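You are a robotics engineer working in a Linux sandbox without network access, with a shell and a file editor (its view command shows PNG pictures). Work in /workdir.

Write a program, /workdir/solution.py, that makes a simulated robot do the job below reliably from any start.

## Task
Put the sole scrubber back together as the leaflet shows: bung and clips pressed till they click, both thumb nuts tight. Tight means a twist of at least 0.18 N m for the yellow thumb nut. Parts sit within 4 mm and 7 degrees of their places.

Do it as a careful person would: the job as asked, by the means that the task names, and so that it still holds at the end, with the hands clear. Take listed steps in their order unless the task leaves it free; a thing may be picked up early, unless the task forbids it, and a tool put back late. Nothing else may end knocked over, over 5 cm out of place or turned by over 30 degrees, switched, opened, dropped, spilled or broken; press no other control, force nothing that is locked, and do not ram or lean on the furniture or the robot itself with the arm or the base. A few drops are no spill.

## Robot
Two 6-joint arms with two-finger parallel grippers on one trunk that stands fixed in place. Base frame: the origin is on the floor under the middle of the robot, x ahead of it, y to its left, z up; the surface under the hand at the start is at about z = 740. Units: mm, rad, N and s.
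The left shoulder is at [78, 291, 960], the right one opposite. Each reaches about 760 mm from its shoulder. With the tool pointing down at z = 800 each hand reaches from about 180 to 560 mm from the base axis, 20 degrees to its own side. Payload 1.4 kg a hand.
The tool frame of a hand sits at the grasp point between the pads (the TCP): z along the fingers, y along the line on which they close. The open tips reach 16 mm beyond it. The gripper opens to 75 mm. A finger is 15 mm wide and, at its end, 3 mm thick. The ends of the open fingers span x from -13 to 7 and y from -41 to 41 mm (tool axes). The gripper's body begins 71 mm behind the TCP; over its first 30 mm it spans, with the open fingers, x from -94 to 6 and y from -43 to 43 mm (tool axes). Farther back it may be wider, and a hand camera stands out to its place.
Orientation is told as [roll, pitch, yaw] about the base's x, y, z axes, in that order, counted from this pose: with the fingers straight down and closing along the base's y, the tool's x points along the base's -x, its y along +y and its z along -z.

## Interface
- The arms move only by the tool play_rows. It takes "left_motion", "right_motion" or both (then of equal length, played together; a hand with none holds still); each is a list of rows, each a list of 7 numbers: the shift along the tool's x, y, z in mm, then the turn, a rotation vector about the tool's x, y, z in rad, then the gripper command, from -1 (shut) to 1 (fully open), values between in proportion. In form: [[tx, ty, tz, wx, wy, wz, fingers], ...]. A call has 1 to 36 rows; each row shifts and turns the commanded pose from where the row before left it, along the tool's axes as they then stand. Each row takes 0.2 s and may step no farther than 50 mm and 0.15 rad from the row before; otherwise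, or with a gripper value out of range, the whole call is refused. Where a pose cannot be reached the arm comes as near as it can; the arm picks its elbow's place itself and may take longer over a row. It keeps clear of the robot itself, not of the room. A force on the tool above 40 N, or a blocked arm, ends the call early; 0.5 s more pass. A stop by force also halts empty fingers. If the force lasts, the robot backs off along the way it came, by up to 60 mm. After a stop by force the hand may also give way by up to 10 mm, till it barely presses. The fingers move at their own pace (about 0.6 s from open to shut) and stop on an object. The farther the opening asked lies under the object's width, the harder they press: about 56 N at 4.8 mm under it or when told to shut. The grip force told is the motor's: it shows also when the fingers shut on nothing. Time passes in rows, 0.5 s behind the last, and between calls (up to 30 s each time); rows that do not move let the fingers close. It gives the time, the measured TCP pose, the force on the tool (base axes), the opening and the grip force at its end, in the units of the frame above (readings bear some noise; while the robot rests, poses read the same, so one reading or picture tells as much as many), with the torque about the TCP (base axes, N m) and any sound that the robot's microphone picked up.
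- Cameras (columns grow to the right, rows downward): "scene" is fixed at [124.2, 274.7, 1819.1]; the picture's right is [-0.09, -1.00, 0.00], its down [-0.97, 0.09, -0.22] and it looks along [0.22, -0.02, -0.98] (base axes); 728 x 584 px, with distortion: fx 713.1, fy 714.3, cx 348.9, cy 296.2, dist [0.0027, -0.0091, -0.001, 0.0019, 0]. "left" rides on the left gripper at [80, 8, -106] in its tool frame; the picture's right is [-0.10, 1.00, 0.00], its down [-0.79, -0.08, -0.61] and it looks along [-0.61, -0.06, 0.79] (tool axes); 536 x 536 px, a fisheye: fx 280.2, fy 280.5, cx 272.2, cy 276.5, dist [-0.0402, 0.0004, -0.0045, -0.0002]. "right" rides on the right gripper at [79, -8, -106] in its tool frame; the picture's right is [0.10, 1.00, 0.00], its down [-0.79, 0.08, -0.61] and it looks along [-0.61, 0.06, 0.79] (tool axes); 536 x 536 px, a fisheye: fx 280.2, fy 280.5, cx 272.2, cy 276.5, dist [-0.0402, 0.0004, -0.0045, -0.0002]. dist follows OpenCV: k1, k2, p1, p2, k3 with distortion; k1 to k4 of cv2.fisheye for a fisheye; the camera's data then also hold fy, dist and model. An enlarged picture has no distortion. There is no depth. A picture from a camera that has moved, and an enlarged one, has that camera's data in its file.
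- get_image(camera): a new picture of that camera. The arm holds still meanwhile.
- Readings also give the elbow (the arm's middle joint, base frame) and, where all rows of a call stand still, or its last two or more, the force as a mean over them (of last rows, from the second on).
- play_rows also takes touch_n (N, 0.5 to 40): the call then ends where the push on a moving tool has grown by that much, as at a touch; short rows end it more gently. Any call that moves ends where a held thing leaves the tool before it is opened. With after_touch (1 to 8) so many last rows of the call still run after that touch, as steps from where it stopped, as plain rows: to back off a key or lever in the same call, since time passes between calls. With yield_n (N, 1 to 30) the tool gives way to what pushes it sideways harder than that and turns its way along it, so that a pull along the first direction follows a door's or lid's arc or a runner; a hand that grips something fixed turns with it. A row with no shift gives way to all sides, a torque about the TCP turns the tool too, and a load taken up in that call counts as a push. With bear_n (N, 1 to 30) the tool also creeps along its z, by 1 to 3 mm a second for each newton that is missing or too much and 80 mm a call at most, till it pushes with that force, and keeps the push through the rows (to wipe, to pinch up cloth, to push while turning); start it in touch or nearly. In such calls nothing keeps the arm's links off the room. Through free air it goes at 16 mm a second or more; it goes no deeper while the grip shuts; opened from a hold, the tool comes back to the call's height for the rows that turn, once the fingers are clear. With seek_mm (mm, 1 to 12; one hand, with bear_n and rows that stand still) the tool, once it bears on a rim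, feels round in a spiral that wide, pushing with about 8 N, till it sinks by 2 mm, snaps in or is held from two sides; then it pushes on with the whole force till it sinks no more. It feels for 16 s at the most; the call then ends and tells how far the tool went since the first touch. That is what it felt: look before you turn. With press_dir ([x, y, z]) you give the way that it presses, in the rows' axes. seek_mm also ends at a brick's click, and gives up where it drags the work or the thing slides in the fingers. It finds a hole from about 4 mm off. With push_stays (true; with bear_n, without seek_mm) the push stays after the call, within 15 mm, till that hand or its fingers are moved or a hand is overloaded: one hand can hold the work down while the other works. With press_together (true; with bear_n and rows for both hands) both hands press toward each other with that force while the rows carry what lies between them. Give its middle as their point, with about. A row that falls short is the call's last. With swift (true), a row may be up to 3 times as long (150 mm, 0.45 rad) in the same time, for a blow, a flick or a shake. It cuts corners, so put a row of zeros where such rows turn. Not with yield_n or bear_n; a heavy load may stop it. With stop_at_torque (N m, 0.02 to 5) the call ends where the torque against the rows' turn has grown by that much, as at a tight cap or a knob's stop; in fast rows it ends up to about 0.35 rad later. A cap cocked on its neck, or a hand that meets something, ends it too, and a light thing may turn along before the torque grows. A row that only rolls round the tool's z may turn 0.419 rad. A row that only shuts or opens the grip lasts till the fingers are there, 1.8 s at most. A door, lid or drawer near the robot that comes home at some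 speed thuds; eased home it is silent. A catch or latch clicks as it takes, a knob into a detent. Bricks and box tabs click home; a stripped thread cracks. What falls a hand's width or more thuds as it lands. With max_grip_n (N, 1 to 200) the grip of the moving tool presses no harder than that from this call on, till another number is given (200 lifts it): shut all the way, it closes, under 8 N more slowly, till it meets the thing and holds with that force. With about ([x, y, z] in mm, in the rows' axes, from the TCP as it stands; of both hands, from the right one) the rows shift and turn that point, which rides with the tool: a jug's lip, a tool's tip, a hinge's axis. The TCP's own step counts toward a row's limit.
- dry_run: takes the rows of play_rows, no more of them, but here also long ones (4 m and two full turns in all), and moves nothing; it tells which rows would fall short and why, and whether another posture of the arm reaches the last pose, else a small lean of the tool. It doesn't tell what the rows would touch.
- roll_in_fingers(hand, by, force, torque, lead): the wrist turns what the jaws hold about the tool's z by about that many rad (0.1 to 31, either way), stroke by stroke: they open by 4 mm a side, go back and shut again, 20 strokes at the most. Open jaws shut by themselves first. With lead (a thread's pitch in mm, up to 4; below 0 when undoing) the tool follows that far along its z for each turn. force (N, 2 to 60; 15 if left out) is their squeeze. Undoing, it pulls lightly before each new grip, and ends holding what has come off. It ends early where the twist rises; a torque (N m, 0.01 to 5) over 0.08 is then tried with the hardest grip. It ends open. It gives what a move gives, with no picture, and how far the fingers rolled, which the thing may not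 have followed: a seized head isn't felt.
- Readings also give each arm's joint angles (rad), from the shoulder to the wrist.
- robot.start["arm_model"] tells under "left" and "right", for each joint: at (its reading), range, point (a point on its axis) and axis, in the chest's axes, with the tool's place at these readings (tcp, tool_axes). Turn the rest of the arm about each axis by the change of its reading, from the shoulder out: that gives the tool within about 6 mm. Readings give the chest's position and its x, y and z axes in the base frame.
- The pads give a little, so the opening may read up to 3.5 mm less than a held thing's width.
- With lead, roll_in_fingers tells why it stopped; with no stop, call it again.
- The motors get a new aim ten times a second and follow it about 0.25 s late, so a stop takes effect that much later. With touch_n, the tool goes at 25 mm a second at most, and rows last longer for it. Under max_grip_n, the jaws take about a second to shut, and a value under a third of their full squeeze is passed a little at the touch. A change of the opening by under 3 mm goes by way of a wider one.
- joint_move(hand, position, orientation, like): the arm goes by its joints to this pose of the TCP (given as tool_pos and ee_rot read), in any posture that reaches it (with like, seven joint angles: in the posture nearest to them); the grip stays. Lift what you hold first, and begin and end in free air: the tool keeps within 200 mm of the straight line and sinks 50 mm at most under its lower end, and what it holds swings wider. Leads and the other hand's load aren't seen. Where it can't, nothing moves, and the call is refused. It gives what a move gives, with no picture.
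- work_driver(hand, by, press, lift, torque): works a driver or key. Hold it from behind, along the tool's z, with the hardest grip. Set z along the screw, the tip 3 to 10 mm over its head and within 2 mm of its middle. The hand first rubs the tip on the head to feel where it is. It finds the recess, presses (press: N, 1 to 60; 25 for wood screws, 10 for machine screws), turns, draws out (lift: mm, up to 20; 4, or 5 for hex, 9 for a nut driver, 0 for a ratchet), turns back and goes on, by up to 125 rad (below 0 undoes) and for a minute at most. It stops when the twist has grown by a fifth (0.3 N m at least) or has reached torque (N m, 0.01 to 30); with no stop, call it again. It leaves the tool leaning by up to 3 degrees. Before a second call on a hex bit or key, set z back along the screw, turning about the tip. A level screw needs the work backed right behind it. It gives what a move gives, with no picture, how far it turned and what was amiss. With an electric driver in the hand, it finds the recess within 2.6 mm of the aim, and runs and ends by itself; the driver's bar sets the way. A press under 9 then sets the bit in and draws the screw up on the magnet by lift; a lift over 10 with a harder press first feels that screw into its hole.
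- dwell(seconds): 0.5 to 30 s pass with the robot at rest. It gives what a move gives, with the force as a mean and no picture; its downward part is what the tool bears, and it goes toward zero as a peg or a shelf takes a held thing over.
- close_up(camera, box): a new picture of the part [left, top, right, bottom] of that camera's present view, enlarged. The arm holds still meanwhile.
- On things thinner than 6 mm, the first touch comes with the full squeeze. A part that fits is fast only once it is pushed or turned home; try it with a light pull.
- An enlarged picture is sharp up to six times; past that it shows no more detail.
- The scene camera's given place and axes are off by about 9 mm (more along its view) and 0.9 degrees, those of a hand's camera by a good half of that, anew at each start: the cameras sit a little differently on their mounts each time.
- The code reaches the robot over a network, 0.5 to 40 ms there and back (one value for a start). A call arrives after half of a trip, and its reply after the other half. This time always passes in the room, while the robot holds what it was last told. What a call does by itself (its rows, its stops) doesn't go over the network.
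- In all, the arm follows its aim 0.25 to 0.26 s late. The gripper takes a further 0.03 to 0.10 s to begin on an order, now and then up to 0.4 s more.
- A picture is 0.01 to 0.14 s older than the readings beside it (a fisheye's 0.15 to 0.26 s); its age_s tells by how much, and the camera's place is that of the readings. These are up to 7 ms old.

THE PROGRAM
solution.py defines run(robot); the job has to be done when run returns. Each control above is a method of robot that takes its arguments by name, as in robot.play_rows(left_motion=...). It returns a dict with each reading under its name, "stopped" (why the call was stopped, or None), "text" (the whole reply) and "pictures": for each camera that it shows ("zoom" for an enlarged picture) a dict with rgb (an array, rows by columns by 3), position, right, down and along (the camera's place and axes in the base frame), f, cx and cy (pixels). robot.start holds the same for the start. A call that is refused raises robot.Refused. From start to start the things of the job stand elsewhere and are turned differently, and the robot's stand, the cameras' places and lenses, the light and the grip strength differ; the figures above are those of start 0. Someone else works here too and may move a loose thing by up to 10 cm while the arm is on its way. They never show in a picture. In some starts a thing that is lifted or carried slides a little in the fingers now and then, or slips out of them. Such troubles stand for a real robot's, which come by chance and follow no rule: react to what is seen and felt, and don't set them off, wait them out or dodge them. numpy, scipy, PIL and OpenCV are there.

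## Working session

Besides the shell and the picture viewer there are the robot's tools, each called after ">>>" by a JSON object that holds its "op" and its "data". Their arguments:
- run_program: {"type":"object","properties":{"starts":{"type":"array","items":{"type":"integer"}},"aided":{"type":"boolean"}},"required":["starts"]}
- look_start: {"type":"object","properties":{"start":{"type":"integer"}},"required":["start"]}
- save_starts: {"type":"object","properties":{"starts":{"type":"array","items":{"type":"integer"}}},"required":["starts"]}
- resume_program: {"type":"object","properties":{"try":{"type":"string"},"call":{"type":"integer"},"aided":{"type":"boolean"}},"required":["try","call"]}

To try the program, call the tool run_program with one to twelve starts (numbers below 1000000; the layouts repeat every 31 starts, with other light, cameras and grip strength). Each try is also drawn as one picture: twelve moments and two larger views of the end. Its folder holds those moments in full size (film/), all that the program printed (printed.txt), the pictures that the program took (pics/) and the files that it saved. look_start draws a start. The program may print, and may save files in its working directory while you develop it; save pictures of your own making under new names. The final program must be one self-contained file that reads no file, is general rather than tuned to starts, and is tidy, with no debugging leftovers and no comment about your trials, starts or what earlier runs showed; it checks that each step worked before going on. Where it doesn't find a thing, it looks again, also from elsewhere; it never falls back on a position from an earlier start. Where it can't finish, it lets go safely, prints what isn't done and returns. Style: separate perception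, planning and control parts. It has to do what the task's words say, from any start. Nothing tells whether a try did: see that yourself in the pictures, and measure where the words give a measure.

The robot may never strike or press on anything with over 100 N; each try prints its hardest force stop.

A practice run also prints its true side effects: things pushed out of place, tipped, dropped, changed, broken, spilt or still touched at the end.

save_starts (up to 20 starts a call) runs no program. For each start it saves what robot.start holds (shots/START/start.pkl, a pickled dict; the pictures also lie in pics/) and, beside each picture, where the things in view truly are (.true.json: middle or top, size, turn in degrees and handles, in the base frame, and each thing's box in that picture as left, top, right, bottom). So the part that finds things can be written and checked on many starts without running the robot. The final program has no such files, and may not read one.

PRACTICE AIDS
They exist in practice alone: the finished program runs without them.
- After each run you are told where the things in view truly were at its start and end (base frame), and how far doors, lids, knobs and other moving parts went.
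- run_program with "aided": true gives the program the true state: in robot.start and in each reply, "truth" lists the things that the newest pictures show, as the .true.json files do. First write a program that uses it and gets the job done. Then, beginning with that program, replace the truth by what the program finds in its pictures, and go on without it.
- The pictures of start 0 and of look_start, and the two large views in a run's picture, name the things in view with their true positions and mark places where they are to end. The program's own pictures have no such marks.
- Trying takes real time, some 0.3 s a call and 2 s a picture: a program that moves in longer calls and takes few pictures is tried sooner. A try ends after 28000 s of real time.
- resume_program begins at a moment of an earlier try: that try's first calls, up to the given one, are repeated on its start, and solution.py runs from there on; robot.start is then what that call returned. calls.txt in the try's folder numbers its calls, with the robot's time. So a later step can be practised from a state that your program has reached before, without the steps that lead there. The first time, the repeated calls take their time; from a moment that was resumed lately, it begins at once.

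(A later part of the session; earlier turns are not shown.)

```bash
cd /workdir; cat src/r_control.py src/s_survey.py
```

```text
# =============================================================================
# Control: arms and cameras
# =============================================================================

STIFFNESS = vec(80, 80, 80, 11, 11, 11)
FRICTION = np.radians([0.45, 0.85, 0.6, 0.5, 0.52, 0.45])
BACKLASH = np.radians([0.14, 0.04, 0, 0, 0.07, 0.05])
STICKING = np.radians([0.06, 0.15, 0.15, 0.05, 0.05, 0.1])
ROWS_PER_CALL = 36
NO_LOAD = np.zeros(6)


class Stopped(Exception):
    """The robot ended an arm's move early."""

    def __init__(self, arm, why):
        super().__init__(why)
        self.arm = arm


class Arm:
    """One soft arm. Its commands lead the joints by what friction and any wanted push take."""

    def __init__(self, robot, hand, calibration, both):
        self.robot, self.hand, self.calibration, self.both = robot, hand, calibration, both
        self.kinematics = calibration.arms[hand]
        self.joints = self.kinematics.joints_of(read_pose(robot.start, hand))
        self.anchor(read_pose(robot.start, hand))
        self.friction = FRICTION
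        self.opening = self.asked = robot.start[hand + "_opening"]
        self.sounds, self.twist = [], 0.0

    def anchor(self, command):
        """Drops the present aim, and takes note of the pose that the robot is now commanded to."""
        self.command, self.aim, self.sense = command, self.joints, np.zeros(6)
        self.bend = self.kinematics.joints_of(command) - self.joints

    @property
    def tool(self):
        return self.calibration.tool(self.hand, self.joints)

    def joints_for(self, tools):
        return self.calibration.solve(self.hand, tools)[0]

    def slopes(self, joints, point):
        """How a point of the tool (mm) and the tool's turn (rad) change with each joint."""
        tool = self.calibration.tool(self.hand, joints)
        others = [self.calibration.tool(self.hand, joints + step) for step in np.eye(6) * 1e-4]
        return np.array([[*(other(point) - tool(point)), *rotvec_of(other.R @ tool.R.T)] for other in others]).T / 1e-4

    def bend_for(self, point, force):
        """How far the command must lead the joints for a point of the tool to exert a force."""
        return self.slopes(self.joints, point)[:3].T @ force / 1000 / STIFFNESS

    def row_to(self, joints):
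        """The rows that bring the command to some joint angles."""
        start, goal = self.command, self.kinematics.tool_at(np.clip(joints, *(self.kinematics.limits + (0.004, -0.004)).T))
        distance, angle = start.gap(goal)
        count = max(math.ceil(distance / 49), math.ceil(angle / 0.147), 1)
        rows = []
        for share in np.arange(1, count + 1) / count:
            pose = start.toward(goal, share)
            step, self.command = self.command.inv() @ pose, pose
            rows.append([*map(float, step.p), *map(float, rotvec_of(step.R)), self.fingers()])
        return rows

    def fingers(self):
        return float(np.clip(2 * self.asked / WIDE_OPEN - 1, -1, 1))

    def still(self, count):
        return [[0.0] * 6 + [self.fingers()]] * count

    def rows_along(self, path, bend=NO_LOAD):
        """The rows that take the joints through a path, while the bend changes evenly to a new one."""
        rows = []
        for joints, share in zip(path, np.arange(1, len(path) + 1) / len(path)):
            self.sense = np.clip(self.sense + (joints - self.aim) / 0.0004, -1, 1)
            self.aim = joints
            rows += self.row_to(joints + self.sense * self.friction + self.bend + share * (bend - self.bend))
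        self.bend = bend
        return rows

    def play(self, rows, **options):
        """Plays some rows as far as the robot can follow them, and raises Stopped unless that is to their end."""
        for first in range(0, len(rows), ROWS_PER_CALL):
            wanted = rows[first:first + ROWS_PER_CALL]
            count = self.rows_in_reach(wanted)
            reply = self.robot.play_rows(**{self.hand + "_motion": wanted[:count] or self.still(1)}, **options)
            self.take_in(reply)
            if reply["stopped"]:
                for arm in self.both.values():
                    arm.anchor(read_pose(reply, arm.hand))
                raise Stopped(self, reply["stopped"])
            if count < len(wanted):
                for row in rows[first + count:][::-1]:
                    refused, self.command = self.command, self.command @ Pose(turn(row[3:6]), row[:3]).inv()
                self.kinematics.note_refusal(refused)
                self.anchor(self.command)
                raise Stopped(self, "a pose was out of reach")

    def rows_in_reach(self, rows):
        if not np.any(np.array(rows)[:, :6]):
            return len(rows)
        short = re.search(r"fall short: row (\d+)", self.robot.dry_run(**{self.hand + "_motion": rows})["text"])
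        return int(short[1]) - 1 if short else len(rows)

    def take_in(self, reply):
        read = self.kinematics.joints_of(read_pose(reply, self.hand))
        before, self.joints = self.joints, np.clip(self.joints, read - BACKLASH, read + BACKLASH)
        self.calibration.moved(self.hand, np.abs(self.joints - before))
        self.opening = reply[self.hand + "_opening"]
        self.twist = reply[self.hand + "_moment"][2]
        self.sounds += re.findall(r"[a-z]+", str(reply.get("heard") or ""))
        self.reply = reply  #DEV

    def latched(self):
        """Whether a catch was heard to take, and not to let go since."""
        return [sound for sound in self.sounds if sound in ("snap", "pop")][-1:] == ["snap"]

    def swing(self, way, pace=40.0):
        """Goes through free air by way of some joint angles, at up to `pace` mm a row."""
        way = np.array([self.aim, *way])
        marks = np.cumsum([0, *map(joint_gap, way, way[1:])])
        ramp = np.arange(1, 200)
        count = next(n for n in ramp if np.minimum(np.minimum(ramp[:n], ramp[:n][::-1]) / 3, 1).sum() * pace >= marks[-1])
        steps = np.minimum(np.minimum(ramp[:count], ramp[:count][::-1]) / 3, 1)
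        along = np.cumsum(steps) / steps.sum() * marks[-1]
        self.go_freely(np.stack([np.interp(along, marks, column) for column in way.T], 1))

    def glide(self, tools, pace=10.0):
        """Goes through free air along straight lines between tool poses."""
        self.go_freely(self.line(tools, pace))

    def line(self, tools, pace):
        """Joint angles along straight lines from the present aim through some tool poses."""
        poses = [self.calibration.tool(self.hand, self.aim)]
        for tool in tools:
            start = poses[-1]
            distance, angle = start.gap(tool)
            count = max(math.ceil((distance + 150 * angle) / pace), 1)
            poses += [start.toward(tool, share) for share in np.arange(1, count + 1) / count]
        return self.joints_for(poses[1:])

    def go_freely(self, path, wait=0):
        """Follows a path without touching anything, and learns of the joints' friction and the command's drift."""
        driven = np.abs(path[-1] - self.aim) > 1e-4
        self.play(self.still(wait) + self.rows_along(path) + self.still(1))
        short = np.clip(self.aim - self.joints, -0.025, 0.025) * driven * (np.abs(self.sense) > 0.5)
        self.friction = np.clip(self.friction + 0.2 * short * self.sense, 0.4 * FRICTION, 1.8 * FRICTION)
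        self.command = self.kinematics.tool_at(self.kinematics.joints_of(self.command) - 0.38 * short)

    def settle(self, tool, point, within, tries=5, radius=50):
        """Brings a point of the tool, with all in a radius, to a pose; leaves sticky joints alone where it can."""
        weights = vec(1, 1, 0.4, 50, 50, radius)
        for _ in range(tries):
            now = self.tool
            miss = np.concatenate([tool(point) - now(point), rotvec_of(tool.R @ now.R.T)]) * weights
            if np.linalg.norm(miss) < within:
                return
            slopes = self.slopes(self.joints, point) * weights[:, None]
            free = np.abs(np.linalg.lstsq(slopes, miss, rcond=1e-3)[0]) > STICKING
            free[3:5] = True
            step = np.zeros(6)
            step[free] = np.linalg.lstsq(slopes[:, free], miss, rcond=1e-3)[0]
            self.aim = self.joints
            self.sense[~free] = 0
            self.go_freely([self.joints + step])

    def feel_along(self, tools, pace):
        """Aims along straight lines between tool poses, and gives way to whatever it meets."""
        self.play(self.rows_along(self.line(tools, pace)) + self.still(1))

    def push(self, tools, point, force):
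        """Aims along straight lines between tool poses while building up a force at a point of the tool."""
        path = self.line(tools, 5)
        bend = self.bend_for(point, force)
        count = math.ceil(joint_gap(bend, self.bend) / 12)
        path = np.vstack([path, np.repeat(path[-1:], max(count - len(path), 0), axis=0)])
        self.play(self.rows_along(path, bend) + self.still(1))

    def relax(self, bend=NO_LOAD):
        """Takes the strain out of the arm where it stands, all but some bend."""
        self.anchor(self.command)
        self.play(self.rows_along([self.joints] * math.ceil(joint_gap(self.bend, bend) / 15 + 0.01), bend) + self.still(1))

    def wind(self, path, force, torque):
        """Shuts the fingers lightly and follows a path; tells whether it got to the end without meeting a torque."""
        self.asked = 0
        try:
            self.play(self.still(1) + self.rows_along(path) + self.still(1), max_grip_n=force, stop_at_torque=torque)
        except Stopped as stop:
            if not re.search("torque|left the tool", str(stop)):
                raise
            return False
        return True

    def grip(self, opening, force=200):
        self.asked = opening
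        self.play(self.still(2), max_grip_n=force)


class Eyes:
    """Takes the cameras' pictures."""

    def __init__(self, robot, calibration):
        self.robot, self.calibration = robot, calibration

    def capture(self, arm, picture=None):
        picture = picture or self.robot.get_image(camera=arm.hand)["pictures"][arm.hand]
        return Capture(arm.hand, arm.joints, arm.opening, picture, white_of(picture["rgb"]))

    def close_up(self, capture, points, margin):
        """An enlarged part of a capture that shows some points."""
        view = self.calibration.shot(capture).view
        pixels = view.project(points)
        half = np.clip(np.ptp(pixels, axis=0).max() / 2 + margin, view.size[0] / 12, view.size[0] / 2)
        middle = np.clip((pixels.min(axis=0) + pixels.max(axis=0)) / 2, half, np.subtract(view.size, half))
        box = [float(value) for value in (*(middle - half), *(middle + half))]
        picture = self.robot.close_up(camera=capture.hand, box=box)["pictures"]["zoom"]
        zoom = View(picture)
        probes = grid(*(np.arange(8, size - 8, 8) for size in zoom.size))
        wide = view.pixels_of(zoom.rays_of(probes))
        ratio = [sample(zoom.rgb[..., k], probes).mean() / sample(view.rgb[..., k], wide).mean() for k in range(3)]
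        return Capture(capture.hand, capture.joints, capture.opening, picture, capture.white * np.float32(ratio))

    def overview(self, picture=None):
        picture = picture or self.robot.get_image(camera="scene")["pictures"]["scene"]
        view = View(picture)
        view.pose = self.calibration.stand() @ view.pose
        return Shot(view, white_of(view.rgb), [(TRUNK, self.calibration.stand())])


# =============================================================================
# Control: moving about and looking round
# =============================================================================

SIGHTS = ((0, 0, -20), (-270, -40, TABLE), (270, -30, TABLE), (110, 150, TABLE), (0, -160, TABLE))
LOOKS_PER_SEARCH = 12


class Unfinished(Exception):
    """The job can't be carried on."""


class Station:
    """The robot at its table: its arms and eyes, and what it has learnt through them."""

    def __init__(self, robot):
        self.robot = robot
        self.calibration = Calibration(robot.start)
        self.world = World()
        self.eyes = Eyes(robot, self.calibration)
        self.arms = {}
        self.arms.update({hand: Arm(robot, hand, self.calibration, self.arms) for hand in HANDS})
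        self.parked = set()
        self.busy = self.held = self.goal = self.last_seen = None

    def planner(self, without=None):
        return Planner(self.calibration, self.world, without)

    @contextlib.contextmanager
    def guarded(self):
        """Ends a block where the robot stops, and gets the hand clear."""
        try:
            yield
        except Stopped as stop:
            self.world.in_vain.append(stop.arm.tool)
            with contextlib.suppress(Stopped):
                self.recover(stop.arm)

    def recover(self, arm):
        """Lifts a hand after a stop, and notes it if its part has slipped out."""
        note("RECOVER", arm.hand, arm.opening, arm.tool.p)  #DEV
        if self.held:
            arm.grip(0)
        if self.held and arm.opening < 0.5 * self.held.width:
            self.last_seen, self.held = arm.tool(self.held.grip.p), None
        if not self.held:
            arm.grip(min(arm.opening + 2 * RELEASE_GAP, WIDE_OPEN))
        arm.glide([arm.tool.shifted(UP * np.clip(STUD_TOP + 30 - arm.tool.p[2], 0, 40))])

    def travel(self, arm, tool, load=None, opening=None):
        """Takes a hand to a pose by a clear way, once the other one is out of it."""
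        arm.asked = arm.asked if opening is None else opening
        for other in self.arms.values():
            if other is not arm:
                self.park(other)
        self.parked.discard(arm.hand)
        self.busy = arm
        self.swing_to(arm, [tool], load)

    def swing_to(self, arm, tools, load=None):
        """Goes to the first of some poses that a clear way leads to."""
        for tool in tools:
            way = self.planner().route(arm.hand, arm.aim, arm.joints_for([tool])[0], arm.asked, load)
            if way:
                return arm.swing(way)
            self.world.in_vain.append(tool)
        raise Stopped(arm, "no way was clear")

    def park(self, arm):
        if arm.hand not in self.parked:
            self.swing_to(arm, self.planner().parkings(arm.hand))
            self.parked.add(arm.hand)

    def look(self, arm, screens=()):
        """A new capture, after the calibration has learnt from it."""
        capture = self.eyes.capture(arm)
        self.sight_scrubber(capture, screens)
        return capture

    def zoom(self, capture, points):
        return self.calibration.shot(self.eyes.close_up(capture, points, 20))

    def sight_scrubber(self, capture, screens=()):
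        shot = self.calibration.shot(capture).behind([*self.world.assembled(), *screens])
        fit = fit_scrubber(shot, self.calibration.doubt(capture))
        used = fit.share > 0.6 and fit.amount > (15 if fit.share > 0.8 else 40) and self.calibration.observe(capture, fit)
        show_scrubber(self, capture, shot, fit, used)  #DEV
        return used

    def overview(self):
        """The scene camera's shot, set right by the scrubber where it shows that."""
        shot = self.eyes.overview()
        fit = fit_scrubber(shot.behind(self.world.assembled()), 0.025, 0.01)
        note("overview", round(fit.share, 2), round(fit.amount), fit.pose.twist)  #DEV
        if fit.share > 0.5:
            shot.view.pose = fit.pose.inv() @ shot.view.pose
        return shot

    def locate_scrubber(self):
        """Finds the scrubber roughly, turning the arms aside for another look if need be. Gives the hands' captures."""
        captures = [self.eyes.capture(arm, self.robot.start["pictures"][hand]) for hand, arm in self.arms.items()]
        shots = [self.eyes.overview(self.robot.start["pictures"]["scene"]), *map(self.calibration.shot, captures)]
        for bearing in (0.3, -0.3, 0.8, None):
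            pose, score = max(map(find_scrubber, shots), key=score_of)
            note("scrubber", pose.p, round(math.degrees(pose.yaw)), round(score, 2))  #DEV
            if score > 0.68:
                self.calibration.set_scrubber(pose)
                return captures
            if bearing is None:
                raise Unfinished("the scrubber was not found")
            for arm in self.arms.values():
                foot, yaw = arm.kinematics.foot, bearing * np.sign(arm.kinematics.foot[1])
                tool = tool_pose((*(foot + turn_z(yaw)[:, 0] * 290)[:2], 1050), yaw, 0.3)
                arm.swing([arm.kinematics.joints_of(tool)])
                captures.append(self.eyes.capture(arm))
            shots = [self.eyes.overview(), *map(self.calibration.shot, captures[-2:])]

    def survey(self):
        """Looks over the table with both hands, sets the calibration right and notes all things."""
        captures = self.locate_scrubber()
        planner = self.planner()
        for hand, arm in self.arms.items():
            for tool in filter(None, (planner.lookout(hand, vec(*sight))[1] for sight in SIGHTS)):
                with self.guarded():
                    self.travel(arm, tool)
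                    captures.append(self.eyes.capture(arm))
            with self.guarded():
                self.park(arm)
            captures.append(self.eyes.capture(arm))
            fingers = fit_fingers(self.calibration, [capture for capture in captures if capture.hand == hand])
            note("fingers", hand, round(fingers.share, 2), fingers.pose.twist)  #DEV
            if fingers.share > 0.6:
                self.calibration.set_camera(hand, fingers)
        unused = [capture for capture in sorted(captures, key=self.off_centre) if not self.sight_scrubber(capture)]
        if len(unused) == len(captures):
            raise Unfinished("the scrubber was not seen clearly")
        shots = [self.overview(), *map(self.calibration.shot, captures)]
        self.world.take_stock(shots)
        show_world(self, shots)  #DEV

    def look_from_above(self, sights, earlier=(), thing=None):
        """Takes a hand, rather the busy one, to where it looks down on some points of a thing; tells whether it did."""
        planner = self.planner(thing)
        options = {arm: planner.lookout(arm.hand, sights.mean(axis=0), sights, earlier) for arm in self.arms.values()}
        arm = min(options, key=lambda arm: options[arm][0] + 0.5 * (arm is not self.busy))
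        if options[arm][1]:
            self.travel(arm, options[arm][1], opening=WIDE_OPEN)
        return options[arm][1] is not None

    def search_for(self, kind, thorough):
        """Looks for things of a kind, where they are likeliest first, until none is lacking or else everywhere."""
        world, earlier = self.world, []
        places = world.places()
        chance = self.planner().chance_of_finding(places, self.last_seen)
        for count in range(LOOKS_PER_SEARCH):
            if count == 2 and (thorough or world.lacks(kind)):
                for arm in self.arms.values():
                    self.park(arm)
                world.take_in([self.overview().behind(world.screens())], kind)
            if not thorough and not world.lacks(kind):
                return
            target = places.reshape(-1, 3)[np.argmax(chance * ndimage.gaussian_filter(chance, 2.5) ** 2)]
            around = np.linalg.norm(places - target, axis=-1) < 65
            sights = places[around & (chance > 0.3 * chance[around].max())] + 4 * UP
            chance[around] *= 0.4
            note("search", kind.name, target, len(sights))  #DEV
            if self.look_from_above(sights, earlier):
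                shot = self.calibration.shot(self.look(self.busy)).behind(world.screens())
                earlier.append(shot.eye)
                world.take_in([shot], kind)
                chance *= 1 - 0.85 * shows_well(shot.behind(world.bodies()), places)
                show_world(self, [shot], [kind])  #DEV

    def off_centre(self, capture):
        """The angle between the scrubber and the clearest part of a capture's view."""
        camera, tool = (get(capture.hand, capture.joints) for get in (self.calibration.camera, self.calibration.tool))
        return math.acos(-unit(camera.p) @ tool.R @ CLEAR_SIGHT)
```

```bash
cd /workdir; sed -n 1,330p src/p_plan.py
```

```text
# =============================================================================
# Planning
# =============================================================================

TILTS = np.radians(np.arange(-45, 76, 7.5))
STEEP_TILTS = np.radians([-45, -37.5, -30, -22.5, 45, 52.5, 60])
LANDING_LEANS = np.radians([0, 7, 14])
TIP_CORNERS = np.array([(7, 0, 16), (-6, 0, 16), (-20, 0, 0)], float)
GAPS = ((10.0, 0.0), (6.0, 0.3), (3.5, 0.9))
RELEASE_GAP = 3.5
LEAST_SLACK, SAFE_SLACK, LEAST_ROOM = 1.5, 5.0, 0.2
STOPOVER_HEIGHT = 30.0
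SHOVE_REACH, SHOVE_GAP = 240.0, 4.0
SHOVERS = np.array([(0, 0), (18, 0), (45, -1), (45, 1), (75, -1), (75, 1)])
AWKWARD, RISKY, DETOUR, DEAD_END, IMPOSSIBLE = 2.5, 3.5, 4.0, 15.0, 20.0
STROKE_STEP, STROKE_STEPS, STROKE_OPENING = math.radians(7.5), 16, 41.0
CLEAR_SIGHT = unit(vec(-0.3, 0, 1))


@functools.lru_cache(maxsize=None)
def gripper_skin(hand, opening):
    """Points all over the gripper, and the room in mm that each should keep."""
    fingers = [solid.skin(5 if solid.middle[2] > -13 else 9) for solid in finger_solids(opening)]
    rest = [solid.skin(15) for solid in palm_solids(opening) + LEFT_CAMERA + [ROLL_MOTOR]]
    points = np.vstack(fingers + rest) * (1, 1 if hand == "left" else -1, 1)
    return points, np.clip(2.5 + 0.1 * (16 - points[:, 2]), 2.5, 12), len(rest[-1])


def hold_pose(hold, tilt):
    """The tool's pose in a part's frame when it holds the part with a tilt."""
    tool = tool_pose(np.zeros(3), hold.yaw, tilt)
    tool = tool.shifted(-tool(PAD))
    return tool.shifted(UP * (hold.tips - tool(TIP_CORNERS)[:, 2].min() if tool.R[2, 2] < 0 else np.mean(hold.height)))


def backed_off(tool):
    return tool.shifted(-45 * tool.R[:, 2])


@dataclass
class Held:
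    """A part in a hand, with its pose in the tool's frame."""
    kind: Kind
    hand: str
    width: float
    grip: Pose

    def tool_for(self, pose, height=0.0):
        return pose.shifted(UP * height) @ self.grip.inv()

    def leaning(self, pose, angle):
        """A pose on the table, tipped about the line on which the fingers close so that the hand is less steep."""
        axes = self.tool_for(pose).R
        tipped = turn(axes[:, 1] * math.copysign(angle, -axes[2, 0])) @ pose.R
        return self.kind.resting(tipped, *pose(self.kind.middle)[:2], TABLE)


@dataclass
class Grasp:
    """A hand, a hold and a tilt for a kind of part."""
    kind: Kind
    hand: str
    hold: Hold
    tilt: float

    @property
    def cost(self):
        return self.hold.cost + 0.8 * abs(self.tilt - 0.25)

    def held(self, lift=np.zeros(3)):
        """The part as this grasp holds it, with the tool shifted along the part's axes."""
        return Held(self.kind, self.hand, self.hold.width, hold_pose(self.hold, self.tilt).shifted(lift).inv())

    def taking(self, pose):
        """The part as this grasp would take it from a pose, with the tips kept off the ground; None if that can't be."""
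        tool = self.held().tool_for(pose)
        if tool.R[2, 2] > -0.45 or abs(tool.R[2, 1]) > (0.6 if self.kind is ROLLER else 0.3):
            return None
        return self.held(pose.R[2] * max(pose(self.kind.corners)[:, 2].min() + 3 - tool(TIP_CORNERS)[:, 2].min(), 0))


def grasps_of(kind, quarters=0, steep=STEEP_TILTS):
    """The grasps for a standing part, or those that can turn it back by a quarter if it has tumbled by some."""
    tilts = steep - np.sign(steep) * quarters * math.pi / 2 if quarters else TILTS
    ways = itertools.product(HANDS, [hold for hold in kind.holds if hold.tips is not None], tilts)
    return sorted((Grasp(kind, *way) for way in ways), key=lambda grasp: grasp.cost)


@dataclass
class Move:
    """How a hand goes to a thing: its pose and opening there, and the shifts that it comes by and goes by."""
    hand: str
    tool: Pose
    opening: float
    way_in: list
    way_out: list
    cost: float

    @property
    def start(self):
        return self.tool.shifted(self.way_in[-1])

    def along(self, way):
        return [self.tool.shifted(shift) for shift in way]


@dataclass
class Pick(Move):
    """A move that takes a thing. One that is `askew` has a hold instead of a grasp, and the fingers turn the thing into line."""
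    grasp: object
    held: Held

    @property
    def askew(self):
        return isinstance(self.grasp, Hold)


@dataclass
class Shove(Move):
    """A move that pushes a thing along the table by a shift."""
    shift: np.ndarray


def bite(points):
    """How deep points in the tool's frame lie within the outline of the pads."""
    x, z = points[..., 0], points[..., 2]
    return np.min([16 - z, z + 19, 7 - x, 0.745 * (x + 6) - 0.667 * (z - 16)], axis=0)


def skewed_grips(kind, hold, settings):
    """Tool poses in a part's frame, as stacks of turns and places, and what each costs for being skew or shallow.

    A setting tells which of the part's alike turns is meant, the swivel, incline and tilt of the tool, and the place
    of its pad's middle: across the hold's face, along the closing line, and in height.
    """
    frames = np.array(kind.alike)[settings[:, 0].astype(int)] @ turn_z(hold.yaw)
    turns = Rotation.from_euler("ZXY", settings[:, 1:4]).as_matrix() @ TOOL_DOWN
    places = settings[:, 4:7] - turns @ PAD
    face = grid(np.linspace(*hold.across, 9), [-hold.width / 2, hold.width / 2], np.linspace(*hold.height, 9))
    depth = bite((face - places[:, None]) @ turns).reshape(-1, 9, 2, 9).max(axis=(1, 3)).min(axis=1)
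    skew = np.linalg.norm(settings[:, 1:3] * kind.telling[[2, 0]] * (1, 1.6), axis=1)
    cost = hold.cost + 2.5 * skew ** 2 + np.clip(1.6 - depth / 4.5, 0, 1) + 0.03 * np.abs(settings[:, 5])
    return frames @ turns, np.einsum("nij,nj->ni", frames, places), np.where(depth > 3, cost, np.inf)


@functools.lru_cache(maxsize=None)
def finger_ends(opening):
    """Points along the edges of the fingers' ends, in rows from the tips on."""
    rows = np.array([[(x, side * (opening / 2 + y), z) for side in (-1, 1) for x in (7, (7 + back) / 2, back) for y in faces]
                     for z, back, *faces in FINGER[:3]])
    return np.vstack([np.linspace(rows[0], rows[1], 6), np.linspace(rows[1], rows[2], 4)[1:]]).reshape(-1, 3)


def shoving(thing, turns, ways, settings):
    """Places of the tool just behind a thing, for stacks of its turns and of ways to push; how high on the thing the
    fingers then bear, and how far they can be trusted to push it before it slips off them.

    A setting tells which of the SHOVERS is meant (opening and finger), its offset across the way, and its height.
    """
    skin = thing.pose(thing.kind.skin) - thing.middle
    level, frames = skin[:, 2].min(), np.stack([ways, np.cross(UP, ways), np.broadcast_to(UP, ways.shape)], axis=2)
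    radius = np.max(-ways @ skin[skin[:, 2] > level + 3].T, axis=1)[:, None, None]
    shover, turns = settings[:, 0].astype(int), np.swapaxes(turns, 1, 2) @ frames
    ends = np.float32([finger_ends(opening) for opening in SHOVERS[:, 0]])[shover] @ np.float32(turns)
    tips = np.column_stack([np.zeros(len(ways)), SHOVERS[shover].prod(axis=1) / 2, np.full(len(ways), 14)])
    across = np.einsum("ni,ni->n", tips, turns[..., 1]) + settings[:, 1]
    rise = settings[:, 2] - ends[..., 2].min(axis=1)
    inside = radius ** 2 - (ends[:, None, :, 1] - across[:, None, None] - vec([0], [-5], [5])) ** 2
    bears = (inside > 0) & (ends[:, None, :, 2] + rise[:, None, None] < np.ptp(skin[:, 2]) - 1)
    fronts = np.where(bears, ends[:, None, :, 0] + np.sqrt(np.abs(inside)), -1e3)
    height, fronts = ends[np.arange(len(ends)), fronts[:, 0].argmax(axis=1), 2] + rise, fronts.max(axis=2)
    hollow = np.where(fronts[:, 0] > -1e3, fronts[:, 1:].min(axis=1) - fronts[:, 0], -1e3)
    places = np.einsum("nij,nj->ni", frames, np.column_stack([-fronts[:, 0] - SHOVE_GAP, -across, level + rise]))
    return thing.middle + places, height, 60 * np.exp(0.8 * np.minimum(hollow, 2))


def evolved(rate, bounds, broods=1):
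    """The possible settings that were bred for low cost, each with its cost. A bound is lowest, highest and scatter."""
    (low, high, scatter), random = np.transpose(bounds), np.random.default_rng(0)
    kept = random.uniform(low, high, (broods, 40000, len(low)))
    kept, costs = np.vstack(kept), np.concatenate([rate(settings) for settings in kept])
    for share in (1.5, 1, 1, 1, 0.7, 0.7, 0.5, 0.5, 0.3, 0):
        best = np.argsort(costs)[:40]
        kept, costs = kept[best], costs[best]
        if costs[0] > IMPOSSIBLE + 8 + 12 * share or not share:
            break
        settings = np.repeat(kept[:15], 30, axis=0)
        settings = np.clip(settings + share * random.normal(0, scatter, settings.shape), low, high)
        kept, costs = np.vstack([kept, settings]), np.append(costs, rate(settings))
    return [(setting, cost) for setting, cost in zip(kept, costs) if cost < IMPOSSIBLE]


class Planner:
    """Chooses grips and paths that the arms reach and that keep clear of all that is known."""

    def __init__(self, calibration, world, without=None, besides=()):
        self.calibration, self.world = calibration, world
        placed = [*world.obstacles(without), (TRUNK, calibration.stand()), *((thing.kind.body, thing.pose) for thing in besides)]
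        self.solids = [solid.placed(pose) for solids, pose in placed for solid in solids]

    def distance(self, points, enough, table=TABLE - 2):
        """Each point's distance from the table and the obstacles, as far as it is below `enough`."""
        flat = points.reshape(-1, 3).astype(np.float32)
        columns = np.ascontiguousarray(flat.T)
        distance = np.minimum(columns[2] - table, enough)
        for solid in self.solids:
            low, high = solid.corners.min(axis=0) - enough, solid.corners.max(axis=0) + enough
            near = np.nonzero((columns[2] < high[2]) & (columns[0] > low[0]) & (columns[0] < high[0])
                              & (columns[1] > low[1]) & (columns[1] < high[1]))[0]
            distance[near] = np.minimum(distance[near], solid.depth(flat[near]))
        return distance.reshape(points.shape[:-1])

    def clearance(self, hand, tools, joints, opening, load=None, least=0.0):
        """The share of the wanted room that the gripper and its load keep at each tool pose, 1 being all of it."""
        skin, wanted, motor = gripper_skin(hand, round(opening))
        points = np.repeat(skin[None], len(tools), axis=0)
        unroll = Rotation.from_rotvec(joints[:, 5:] * UP * self.calibration.arms[hand].roll_sense).as_matrix()
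        points[:, -motor:] = (points[:, -motor:] - ROLL_AXIS) @ unroll + ROLL_AXIS
        if load is not None:
            points = np.concatenate([points, np.repeat(load[None], len(tools), axis=0)], axis=1)
            wanted = np.concatenate([wanted, np.full(len(load), 2.0)])
        points = points @ np.array([tool.R.T for tool in tools]) + np.array([tool.p for tool in tools])[:, None]
        wanted = np.maximum(wanted, least)
        return np.minimum((self.distance(points, wanted.max()) / wanted).min(axis=1), 1)

    def costs(self, hand, chains, opening, graded=False):
        """What it costs to pass through each chain of tool poses, for want of reach and room.

        A chain that is impossible costs inf or, if `graded`, IMPOSSIBLE and the more the farther it is off.
        """
        joints, slack = self.calibration.solve(hand, [tool for chain in chains for tool in chain])
        joints, slack = joints.reshape(len(chains), -1, 6), slack.reshape(len(chains), -1).min(axis=1)
        across, down = np.array([chain[0].R[2, 1:] for chain in chains]).T
        room = np.where((slack > (-40 if graded else LEAST_SLACK)) & (down < -0.3), 1.0, -9.0)
        for stage in range(joints.shape[1]):
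            alive = np.nonzero(room > (-3 if graded else LEAST_ROOM))[0]
            if len(alive):
                tools = [chains[index][stage] for index in alive]
                room[alive] = np.minimum(room[alive], self.clearance(hand, tools, joints[alive, stage], opening))
        costs = 3 * (1 - room) + np.maximum(1 - slack / 30, 0) + 2 * np.maximum(1 - slack / 7, 0)
        costs += 0.05 * np.abs(joints[:, 0, 5]) + 0.1 * np.abs(joints[:, 0, 4] - math.pi / 2) + 0.6 * np.abs(across)
        for tried in self.world.in_vain:
            gaps = np.array([(np.linalg.norm(chain[0].p - tried.p) / 50, np.linalg.norm(chain[0].R - tried.R) / 0.3) for chain in chains])
            costs += np.exp(-np.sum(gaps ** 2, axis=1))
        return costs + np.where((room > LEAST_ROOM) & (slack > LEAST_SLACK), 0, IMPOSSIBLE if graded else np.inf)

    def best_pick(self, thing, grasp, near=None):
        """The cheapest way to take a thing with a grasp, or None."""
        top, parts = thing.pose(thing.kind.corners)[:, 2].max(), [thing.pose @ Pose(R) for R in thing.kind.alike]
        ways = [(held, held.tool_for(part)) for part, held in zip(parts, map(grasp.taking, parts)) if held]
        best = None
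        for gap, gap_cost in GAPS if ways else ():
            opening = min(grasp.hold.width + 2 * gap, WIDE_OPEN)
            picks = []
            for held, tool in ways:
                rise = max(top - tool(TIP_CORNERS)[:, 2].min() + 10, 32)
                cost = gap_cost + grasp.cost + (3 * near.gap(tool)[1] if near else 0)
                for slant, extra in ((UP, 0), (tool.R[:, 2] / tool.R[2, 2], 0.3)):
                    way = [UP * 12, UP * 12 + slant * rise]
                    picks.append(Pick(grasp.hand, tool, opening, way, way, cost + extra, grasp, held))
            chains = [pick.along([0, pick.way_in[1] / 2, pick.way_in[1]]) for pick in picks]
            for pick, cost in zip(picks, self.costs(grasp.hand, chains, opening)):
                pick.cost += cost
            for pick in sorted(picks, key=lambda pick: pick.cost):
                if pick.cost >= (best.cost if best else np.inf):
                    break
                if self.lifts_freely(thing, pick):
                    best = pick
            if best and best.cost < grasp.cost + 0.5:
                break
        return best

    def lifts_freely(self, thing, pick):
        """Whether the palm spares the thing, and the thing comes out without brushing anything."""
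        skin = thing.pose(thing.kind.skin)
        in_tool = pick.tool.inv()(skin)
        if min(solid.depth(in_tool).min() for solid in palm_solids(round(pick.opening))) < 6:
            return False
        distance = self.distance(np.stack([skin + shift for shift in np.linspace(*pick.way_out, 3)]), 4.0)
        return distance[1:].min() >= min(distance[0].min() - 0.5, 3.0)

    def pick_askew(self, thing, hand, hold, near=None):
        """The cheapest way to get any grip on a thing by a hold, or None."""
        kind, top = thing.kind, thing.pose(thing.kind.corners)[:, 2].max()
        around = Planner(self.calibration, self.world, thing, [thing])
        openings = sorted({min(hold.width + 2 * gap, WIDE_OPEN) for gap in (3.5, 6, 10, 18)})

        def pick_of(tool, setting):
            slant = tool.R @ (math.sin(setting[8]), 0, -math.cos(setting[8]))
            length = np.clip((top + 10 - tool(TIP_CORNERS)[:, 2].min()) / max(slant[2], 0.1), 40, 60)
            return Pick(hand, tool, openings[int(setting[7])], [slant * 12, slant * length], [], 0.0, hold, None)

        def rate(settings):
            R, p, costs = skewed_grips(kind, hold, settings)
            R, p = thing.pose.R @ R, thing.pose(p)
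            costs += 4 / (np.take(openings, settings[:, 7].astype(int)) - hold.width - 2 * np.abs(settings[:, 5])).clip(1, 20)
            costs += 3 * np.linalg.norm(R - near.R, axis=(1, 2)) if near else 0
            costs[(R[:, 2, 2] > -0.3) | (np.abs(R[:, 2, 1]) > (0.95 if kind is ROLLER else 0.5))] = np.inf
            return self.thinned_costs(around, hand, R, p, costs, lambda index: pick_of(Pose(R[index], p[index]), settings[index]))

        bounds = [(0, len(kind.alike) - 0.01, 0), (-0.6, 0.6, 0.07), (-0.5, 0.5, 0.07), (-math.pi, math.pi, 0.07),
                  (hold.across[0] - 8, hold.across[1] + 8, 2), (-6, 6, 1.5), (hold.height[0] - 4, hold.height[1] + 8, 2),
                  (0, len(openings) - 0.01, 0.4), (-0.9, 0.9, 0.15)]
        for setting, cost in evolved(rate, bounds):
            (R,), (p,), _ = skewed_grips(kind, hold, setting[None])
            pick = pick_of(thing.pose @ Pose(R, p), setting)
            (R,), (p,), _ = skewed_grips(kind, hold, setting[None, :7] * (0, 0, 0, 1, 1, 0, 1))
            upward = Pose(min(kind.alike, key=lambda alike: round(alike[:, 2] @ R[:, 2], 2)))
            pick.held, pick.cost = Held(kind, hand, hold.width, Pose(R, p).inv() @ upward), cost
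            if self.with_way_out(thing, pick):
                return pick
        return None

    def thinned_costs(self, around, hand, R, p, costs, move_of):
        """Adds the graded costs of the moves to many tool poses; the less promising ones are dropped early, at inf.

        The ways in are judged by the planner `around`, which also knows the thing that they lead to.
        """
        alive = np.nonzero(np.isfinite(costs))[0]
        if len(alive):
            slack = self.calibration.solve(hand, list(map(Pose, R[alive], p[alive])))[1]
            alive = alive[np.argsort(np.maximum(4 - slack, 0), kind="stable")[:min((slack > -25).sum(), 2000)]]
        moves, worst = {index: move_of(index) for index in alive}, np.zeros(len(costs))
        stages = ((around, lambda move: [0], 2000), (around, lambda move: np.linspace(*move.way_in, 3), 200),
                  (self, lambda move: move.way_out or [0], 150))
        for planner, way_of, count in stages:
            alive = alive[np.argsort((costs + worst)[alive])[:count]]
            for opening in {moves[index].opening for index in alive}:
```

```bash
cd /workdir; sed -n 331,640p src/p_plan.py
```

```text
                group = [index for index in alive if moves[index].opening == opening]
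                chains = [moves[index].along(way_of(moves[index])) for index in group]
                worst[group] = np.maximum(worst[group], planner.costs(hand, chains, opening, True))
        return np.where(np.isin(np.arange(len(costs)), alive), costs + worst, np.inf)

    def with_way_out(self, thing, pick):
        """A pick with the straightest way up that frees the thing, or None."""
        inward = unit((self.calibration.stand()(self.calibration.arms[pick.hand].foot) - pick.tool.p) * (1, 1, 0))
        for slant in (UP, UP + 0.15 * inward, UP + 0.4 * inward, pick.way_in[0] / pick.way_in[0][2]):
            pick.way_out = [slant * 12, slant * 45]
            chain = pick.along(np.linspace(*pick.way_out, 3))
            if self.costs(pick.hand, [chain], pick.held.width)[0] < np.inf and self.lifts_freely(thing, pick):
                return pick
        return None

    def move_again(self, thing, move, shift):
        """A move like an earlier one for a thing that turned out to lie a little shifted, or None."""
        if isinstance(move, Shove):
            return dataclasses.replace(move, tool=move.tool.shifted(shift)) if np.linalg.norm(shift) < 5 else None
        if move.askew:
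            return self.pick_askew(thing, move.hand, move.grasp, move.tool)
        return self.best_pick(thing, move.grasp, move.tool)

    def release_opening(self, held, tool):
        """How wide the fingers should open to leave a part: as wide as there is room for."""
        chain = [tool, tool.shifted(UP * 15), tool.shifted(UP * 30)]
        openings = [(min(held.width + 2 * gap, WIDE_OPEN), cost) for gap, cost in GAPS]
        return min((cost + self.costs(held.hand, [chain], opening, True)[0], opening) for opening, cost in openings)[1]

    def awkwardness(self, kind, pose):
        """What the best plain grip on an upright part would cost."""
        costs = []
        for grasp in (grasp for grasp in grasps_of(kind) if grasp.tilt in TILTS[::2]):
            tools = [grasp.held().tool_for(pose @ Pose(R)) for R in kind.alike[::2 if kind.alike is ROUND else 1]]
            chains = [[tool, tool.shifted(45 * UP)] for tool in tools]
            costs.append(grasp.cost + self.costs(grasp.hand, chains, grasp.hold.width + 12).min())
        return min(costs)

    def slides_freely(self, thing, shifts):
        """Whether a thing can slide by each of some shifts without meeting anything or falling."""
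        skin, ends = thing.pose(thing.kind.skin[::3]), thing.middle + shifts
        room = np.array([self.distance(skin + share * shifts[:, None], 8, -np.inf).min(axis=1) for share in np.linspace(0, 1, 17)])
        level = self.world.level_at(ends) > self.world.level_at(thing.middle) - 10
        return (room.min(axis=0) >= min(room[0, 0] - 0.5, 5)) & on_table(ends, thing.kind.shape.size / 2 + 10) & level

    def shove_outlook(self, thing, shifts):
        """How far from an easy grip a thing would be after each of some shifts; inf where it is blocked or no nearer."""
        kind, goals = thing.kind, level_shifts(SHOVE_REACH, 30)
        pose = kind.resting(turn_z(thing.pose.yaw), *thing.middle[:2], self.world.level_at(thing.middle))
        goals = goals[self.slides_freely(thing, goals)]
        costs = np.array([self.awkwardness(kind, pose.shifted(goal)) for goal in goals])
        outlook = np.min(costs + np.linalg.norm(shifts[:, None] - goals, axis=2) / 50, axis=1, initial=np.inf)
        gains = (outlook < outlook[len(shifts) // 2] - 0.25) & self.slides_freely(thing, shifts)
        return np.where(gains, outlook + np.linalg.norm(shifts, axis=1) / 120, np.inf)

    def best_shove(self, thing):
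        """The cheapest way to push a thing to where it is easier to take, or None."""
        ends = KDTree(level_shifts(160, 8))
        outlook, around = self.shove_outlook(thing, ends.data), Planner(self.calibration, self.world, thing, [thing])

        def shoves_of(settings):
            """A setting: the tool's yaw, incline and tilt, what `shoving` takes, bearing and length, and the way in."""
            R = Rotation.from_euler("ZXY", settings[:, :3]).as_matrix() @ TOOL_DOWN
            ways = Rotation.from_rotvec(settings[:, 6:7] * UP).as_matrix()[:, :, 0]
            p, height, trusted = shoving(thing, R, ways, settings[:, 3:6])
            shifts = ways * np.minimum(settings[:, 7], trusted)[:, None]
            costs = outlook[ends.query(shifts)[1]] + height / 15 + 20 / np.maximum(trusted, 1)

            def shove_of(hand, index):
                slant, shift = vec(*settings[index, 8:], 1), shifts[index]
                way_out = [*np.linspace(0, shift + SHOVE_GAP * ways[index], 6)[1:], shift, shift + slant * 15, shift + slant * 35]
                opening = SHOVERS[int(settings[index, 3]), 0]
                return Shove(hand, Pose(R[index], p[index]), opening, [slant * 12, slant * 35], way_out, 0.0, shift)
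            return R, p, np.where((trusted > 18) & (R[:, 2, 2] < -0.3), costs, np.inf), shove_of

        def rate(hand, settings):
            R, p, costs, shove_of = shoves_of(settings)
            return self.thinned_costs(around, hand, R, p, costs, functools.partial(shove_of, hand))

        bounds = [(-math.pi, math.pi, 0.1), (-1.1, 1.1, 0.07), (-1.2, 1.2, 0.07), (0, len(SHOVERS) - 0.01, 0.3), (-7, 7, 1),
                  (4, 13, 1), (-math.pi, math.pi, 0.1), (20, 160, 20), *[(-0.6, 0.6, 0.15)] * 2]
        found = [dataclasses.replace(shoves_of(setting[None])[3](hand, 0), cost=cost) for hand in HANDS
                 for setting, cost in evolved(functools.partial(rate, hand), bounds, 4)[:1]]
        return min(found, key=lambda shove: shove.cost, default=None)

    def lowering_costs(self, held, poses, height):
        """What it costs to lower a held part from a height into each of some poses, and to let it go."""
        chains = [[held.tool_for(pose, z) for z in np.linspace(0, height, 2 + int(height / 35))] for pose in poses]
        level = [abs(chain[0].R[2, 1]) < 0.6 for chain in chains]
        return np.where(level, self.costs(held.hand, chains, held.width + 2 * RELEASE_GAP), np.inf)

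    def best_place(self, held, seat, near=None):
        """The cheapest turn of a seat for a held part, and its cost."""
        turned = [seat @ Pose(R) for R in held.kind.alike]
        costs = self.lowering_costs(held, turned, hover_height(held.kind, seat))
        costs += [0.5 * near.gap(held.tool_for(pose))[1] if near else 0 for pose in turned]
        return turned[costs.argmin()], costs.min()

    def choose(self, thing, seats):
        """The cheapest way on for a thing: its cost, a Move, and for a Pick one of the seats or else a stopover."""
        picks, best = [], (np.inf, None, None)
        for grasp in grasps_of(thing.kind, thing.kind.tumbled(thing.pose)):
            pick = self.best_pick(thing, grasp) if grasp.cost < best[0] else None
            picks += [pick] if pick else []
            for seat in seats if pick and pick.cost < best[0] else ():
                best = min(best, (pick.cost + self.best_place(pick.held, seat)[1], pick, seat), key=cost_of)
        picks = best_few(picks, lambda pick: (pick.cost, pick.grasp))
        if not picks or picks[0].cost > AWKWARD:
            holds = {hold.width: hold for hold in thing.kind.holds[::-1]}.values()
            picks += filter(None, (self.pick_askew(thing, hand, hold) for hand in HANDS for hold in holds))
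            picks.sort(key=lambda pick: pick.cost)
        if picks and best[0] > picks[0].cost + 2:
            cost, index, pose = self.best_stopover([(pick.cost, pick.held) for pick in picks], seats)
            best = min(best, (cost + 1, picks[index], pose), key=cost_of)
        shove = self.best_shove(thing) if not picks or picks[0].cost > RISKY else None
        return (shove.cost + 2, shove, None) if shove and shove.cost + 2 < best[0] else best

    def landing_costs(self, held, poses):
        """What it costs, for each of the LANDING_LEANS, to set a held part down so that it falls into each of some poses."""
        return np.array([6 * lean + self.lowering_costs(held, [held.leaning(pose, lean) for pose in poses], STOPOVER_HEIGHT)
                         for lean in LANDING_LEANS])

    def best_landing(self, held, pose):
        """The pose in which to let a part go so that it comes to rest in another, or None."""
        costs = self.landing_costs(held, [pose])
        return held.leaning(pose, LANDING_LEANS[costs.argmin()]) if costs.min() < np.inf else None

    def onward_grips(self, kind, seats):
        """For each of a part's rests, the ways to take it from there toward one of some seats, each with its cost."""
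        options = [(grasp.cost + min(self.best_place(grasp.held(), seat)[1] for seat in seats), grasp) for grasp in grasps_of(kind)]
        grips = [[(cost, grasp.held()) for cost, grasp in best_few(options, lambda pair: pair) if cost < np.inf]]
        for rest in map(Pose, kind.rests[1:]):
            grasps = grasps_of(kind, kind.tumbled(rest), STEEP_TILTS[[2, 5]])
            cost = min(map(cost_of, grips[0]), default=DEAD_END) + DETOUR * kind.tumbled(rest)
            grips.append([(cost, held) for grasp in grasps for flip in TWO_WAYS if (held := grasp.taking(rest @ Pose(flip)))])
        return grips

    def best_stopover(self, ways, seats):
        """Where on the table a part is best set down, to be gripped anew for one of some seats.

        It can be held in several `ways`, each with its cost. Gives the cost, the way's index and the part's pose.
        """
        kind, least = ways[0][1].kind, ways[0][0]
        best = np.inf, 0, None
        for rest, onward in zip(kind.rests, self.onward_grips(kind, seats)):
            good_enough = least + min(map(cost_of, onward), default=DEAD_END) + 0.8 + 1.5 * kind.tumbled(Pose(rest))
            for x, y, _ in self.free_spots(kind, [held.hand for _, held in ways[:1] + onward[:1]]):
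                poses = [kind.resting(yaw @ rest @ flip, x, y, TABLE) for flip in TWO_WAYS for yaw in ROUND]
                down = np.array([cost + self.landing_costs(held, poses).min(axis=0) for cost, held in ways])
                down += self.crowding(kind, poses)
                if down.min() >= best[0]:
                    continue
                up = np.full(len(poses), DEAD_END + least + poses[0].lean)
                for cost, held in onward:
                    up = np.minimum(up, cost + self.lowering_costs(held, poses, STOPOVER_HEIGHT + 15))
                up = up.min() if kind.alike is ROUND and abs(rest[2, 2]) > 0.5 else np.minimum(up, np.roll(up, len(ROUND)))
                way, index = np.unravel_index((down + up).argmin(), down.shape)
                best = min(best, ((down + up).min(), way, poses[index]), key=cost_of)
                if best[0] < good_enough:
                    return best
            if best[0] < DEAD_END + least:
                break
        return best

    def crowding(self, kind, poses):
        """What it costs that a part in each of some poses comes near to other things or to the table's edge."""
        skins = np.array([pose(kind.skin[::3]) for pose in poses])
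        room = self.distance(skins, 20, -np.inf).min(axis=1)
        return np.where((room > 6) & on_table(skins).all(axis=1), 1 - room / 20, np.inf)

    def free_spots(self, kind, hands):
        """Places on the table with room for a part, those in easy reach of some hands first."""
        spots = grid(*(np.arange(*span, 30) for span in TABLE_TOP), [TABLE + 4])
        room = max(np.median(kind.shape.high - kind.shape.low) / 2 + 10, 42)
        spots = spots[on_table(spots, room - 5) & (self.distance(spots, room, -np.inf) >= room)]
        feet = [self.calibration.stand()(self.calibration.arms[hand].foot) for hand in hands]
        awkward = sum((np.linalg.norm((spots - foot)[:, :2], axis=1) - 400) ** 2 for foot in feet)
        return spots[np.argsort(awkward)[:40]]

    def best_stroke(self, seat):
        """The cheapest long clockwise stroke round a seated nut: its cost, the hand, and the tool's poses."""
        best = np.inf, None, None
        for grasp in grasps_of(NUT):
            if grasp.cost > best[0]:
                break
            tools = [grasp.held().tool_for(seat @ Pose(turn_z(-angle))) for angle in np.arange(0, 6.28, STROKE_STEP)]
            along = self.costs(grasp.hand, [[tool, tool.shifted(UP * 4)] for tool in tools], STROKE_OPENING)
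            worst = self.costs(grasp.hand, [[backed_off(tool)] for tool in tools], STROKE_OPENING)
            for count in range(1, STROKE_STEPS + 2):
                worst = np.maximum(worst, np.roll(along, 1 - count))
                first = worst.argmin()
                cost = grasp.cost + worst[first] + 2.5 * (STROKE_STEPS + 1) / count
                best = min(best, (cost, grasp.hand, (2 * tools)[first:first + count]), key=cost_of) if count > 4 else best
        return best

    def free_ones(self, hand, tools, room):
        """Yields those of some tool poses that the arm reaches and that keep so much room."""
        joints, slack = self.calibration.solve(hand, tools)
        for tool, angles in itertools.compress(zip(tools, joints), slack > 2 * SAFE_SLACK):
            if self.clearance(hand, [tool], angles[None], WIDE_OPEN, least=room)[0] >= 1:
                yield tool

    def share_in_sight(self, eye, points):
        """The share of some points that no obstacle hides from an eye."""
        spokes = points - eye
        return np.mean(cast(self.solids, eye, unit(spokes))[0] > np.linalg.norm(spokes, axis=1) - 2)

    def lookout(self, hand, target, sights=(), earlier=()):
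        """The cost and the tool pose for a camera to look down on a target and see some points, unlike some earlier eyes."""
        toward = target - self.calibration.stand()(self.calibration.arms[hand].foot)
        bearing = turn_z(math.atan2(toward[1], toward[0]))
        slants = grid((-0.9, -0.65, -0.45, -0.3, -0.15, 0, 0.2), (-0.6, -0.3, 0, 0.3, 0.6), [1])
        eyes = (target + vec(240, 280, 330, 400, 500)[:, None, None] * unit(slants) @ bearing.T).reshape(-1, 3)
        distances, sight_lines = np.linalg.norm(target - eyes, axis=1), unit(target - eyes)
        eye_costs = np.abs(distances - 280) / 250 + np.abs(np.arccos(-sight_lines[:, 2]) - 0.15)
        eye_costs += sum(np.maximum(1 - np.linalg.norm(eyes - other, axis=1) / 100, 0) for other in earlier)
        eye_costs += [5 * (1 - self.share_in_sight(eye, sights)) if len(sights) else 0 for eye in eyes]
        angles = grid((0, -0.3, -0.6, -0.9), both_ways(2, 0.4), np.arange(-0.6, 0.5, 0.2))
        turns = bearing @ Rotation.from_euler("YZY", angles).as_matrix() @ TOOL_DOWN
        seen = sight_lines @ turns
        costs = eye_costs + 1.5 * np.arccos(np.minimum(seen @ CLEAR_SIGHT, 1)) + np.abs(angles) @ vec([0.4], [0.2], [0])
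        places = eyes - (turns @ self.calibration.mounts[hand].p)[:, None]
        costs[(seen[..., 0] < -0.38 * seen[..., 2]) | (seen @ self.calibration.mounts[hand].R[:, 2] < 0.68)] = np.inf
        costs[places[..., 2] < STUD_TOP + 45] = np.inf
        order = np.argsort(costs, axis=None)[:np.isfinite(costs).sum()]
        options = {Pose(turns[i], places[i, j]): costs[i, j] for i, j in zip(*np.unravel_index(order, costs.shape))}
        tool = next(self.free_ones(hand, list(options), 45), None)
        return options.get(tool, np.inf), tool

    def chance_of_finding(self, places, last_seen):
        """How likely a missing thing is at each of some places: most where it was last seen or nothing was ever seen."""
        feet = [self.calibration.stand()(arm.foot) for arm in self.calibration.arms.values()]
        remote = np.min([np.linalg.norm((places - foot)[..., :2], axis=-1) for foot in feet], axis=0)
        chance = (1 + 5.0 * self.world.unseen) * np.clip((780 - remote) / 100, 0, 1) * np.exp(-(places[..., 0] / 400) ** 2)
        if last_seen is not None:
            chance += 20 * np.exp(-np.sum((places - last_seen)[..., :2] ** 2, axis=-1) / 110 ** 2)
        return chance * (self.distance(places + 5 * UP, 9, -np.inf) > 8) * (places[..., 1] < 200)

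    def parkings(self, hand):
        """Yields tool poses that leave the table to the other arm, the best first."""
        foot = self.calibration.arms[hand].foot
        spots = grid(np.arange(0.3, 2.2, 0.2), (190, 235, 300), (950, 1015, 1090))
        spots = spots[np.argsort(np.abs(spots - (1.1, 235, 1015)) @ (1, 0.004, 0.004))] * (np.sign(foot[1]), 1, 1)
        tools = [self.calibration.stand() @ tool_pose((*(foot + turn_z(bearing)[:, 0] * radius)[:2], height), bearing)
                 for bearing, radius, height in spots]
        for room in (70, 35, 15):
            yield from itertools.islice(self.free_ones(hand, tools, room), 0, 12, 4)

    def route(self, hand, start, goal, opening, load=None):
        """Joint angles to pass through from one set to another, or None if no way is clear."""
        def room_at(joints):
            clear = self.clearance(hand, [self.calibration.tool(hand, angles) for angles in joints], joints, opening, load, 14)
            return np.minimum(clear, self.calibration.arms[hand].room(joints) / SAFE_SLACK)

        at_ends = room_at(np.array([start, goal])) - 0.05
        first, last = (self.raised(hand, self.calibration.tool(hand, joints)) for joints in (start, goal))
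        ways = [[start, *way, goal] for way in ([], *zip(first + last), *itertools.product(first, last))]
        rooms, best, best_room = {}, None, min(at_ends[0], 0)
        for way in sorted(ways, key=lambda way: sum(map(joint_gap, way, way[1:]))):
            room = 1.0
            for a, b in zip(way, way[1:]):
                key = a.tobytes(), b.tobytes()
                if key not in rooms and room > best_room:
                    rooms[key] = room_at(np.linspace(a, b, math.ceil(joint_gap(a, b) / 18) + 2)).min()
                room = min(room, rooms.get(key, -np.inf))
            if room > best_room:
                best, best_room = way[1:], room
            if room >= at_ends.min():
                break
        note("route", hand, best and len(best), round(best_room, 2), at_ends)  #DEV
        return best

    def raised(self, hand, tool):
        """Joint angles that hold the tool high over the table, some of them nearer to the arm's foot."""
        inward = unit((self.calibration.stand()(self.calibration.arms[hand].foot) - tool.p) * (1, 1, 0))
        found = []
        for height in (z for z in (30, 75, 120, 165, 215) if z > min(tool.p[2] - 20, 150)):
            pulls = [tool.shifted(UP * (height - tool.p[2]) + inward * pull) for pull in (0, 25, 50, 90, 140, 200, -50, -100)]
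            joints, slack = self.calibration.solve(hand, pulls)
            found += list(joints[slack > SAFE_SLACK][:5:2])
        return found


def cost_of(option):
    return option[0]


def best_few(options, cost_and_grasp):
    """The cheapest option for each hand, hold and rough tilt, the cheapest first."""
    kept = {}
    for option in sorted(options, key=lambda option: cost_and_grasp(option)[0]):
        grasp = cost_and_grasp(option)[1]
        kept.setdefault((grasp.hand, grasp.hold, grasp.tilt // 0.39), option)
    return list(kept.values())[:6]


def next_tap(kind, landings):
    """The likeliest offset of an opening from its expected place, after a part has missed it at some offsets."""
    offsets = level_shifts(6, 0.25)
    chance = 1 / (1 + np.sum(offsets ** 2, axis=1) / 6) ** 2
    for landing in landings:
        chance *= 1 - 0.92 * np.exp(-0.7 * np.sum(((offsets - landing)[:, :2] / kind.play) ** 2, axis=1) ** 2)
    return offsets[chance.argmax()]


def hover_height(kind, seat):
    """How far above its seat a part waits before it goes in."""
    return max(kind.entry, -seat.p[2] + 5) + 16
```

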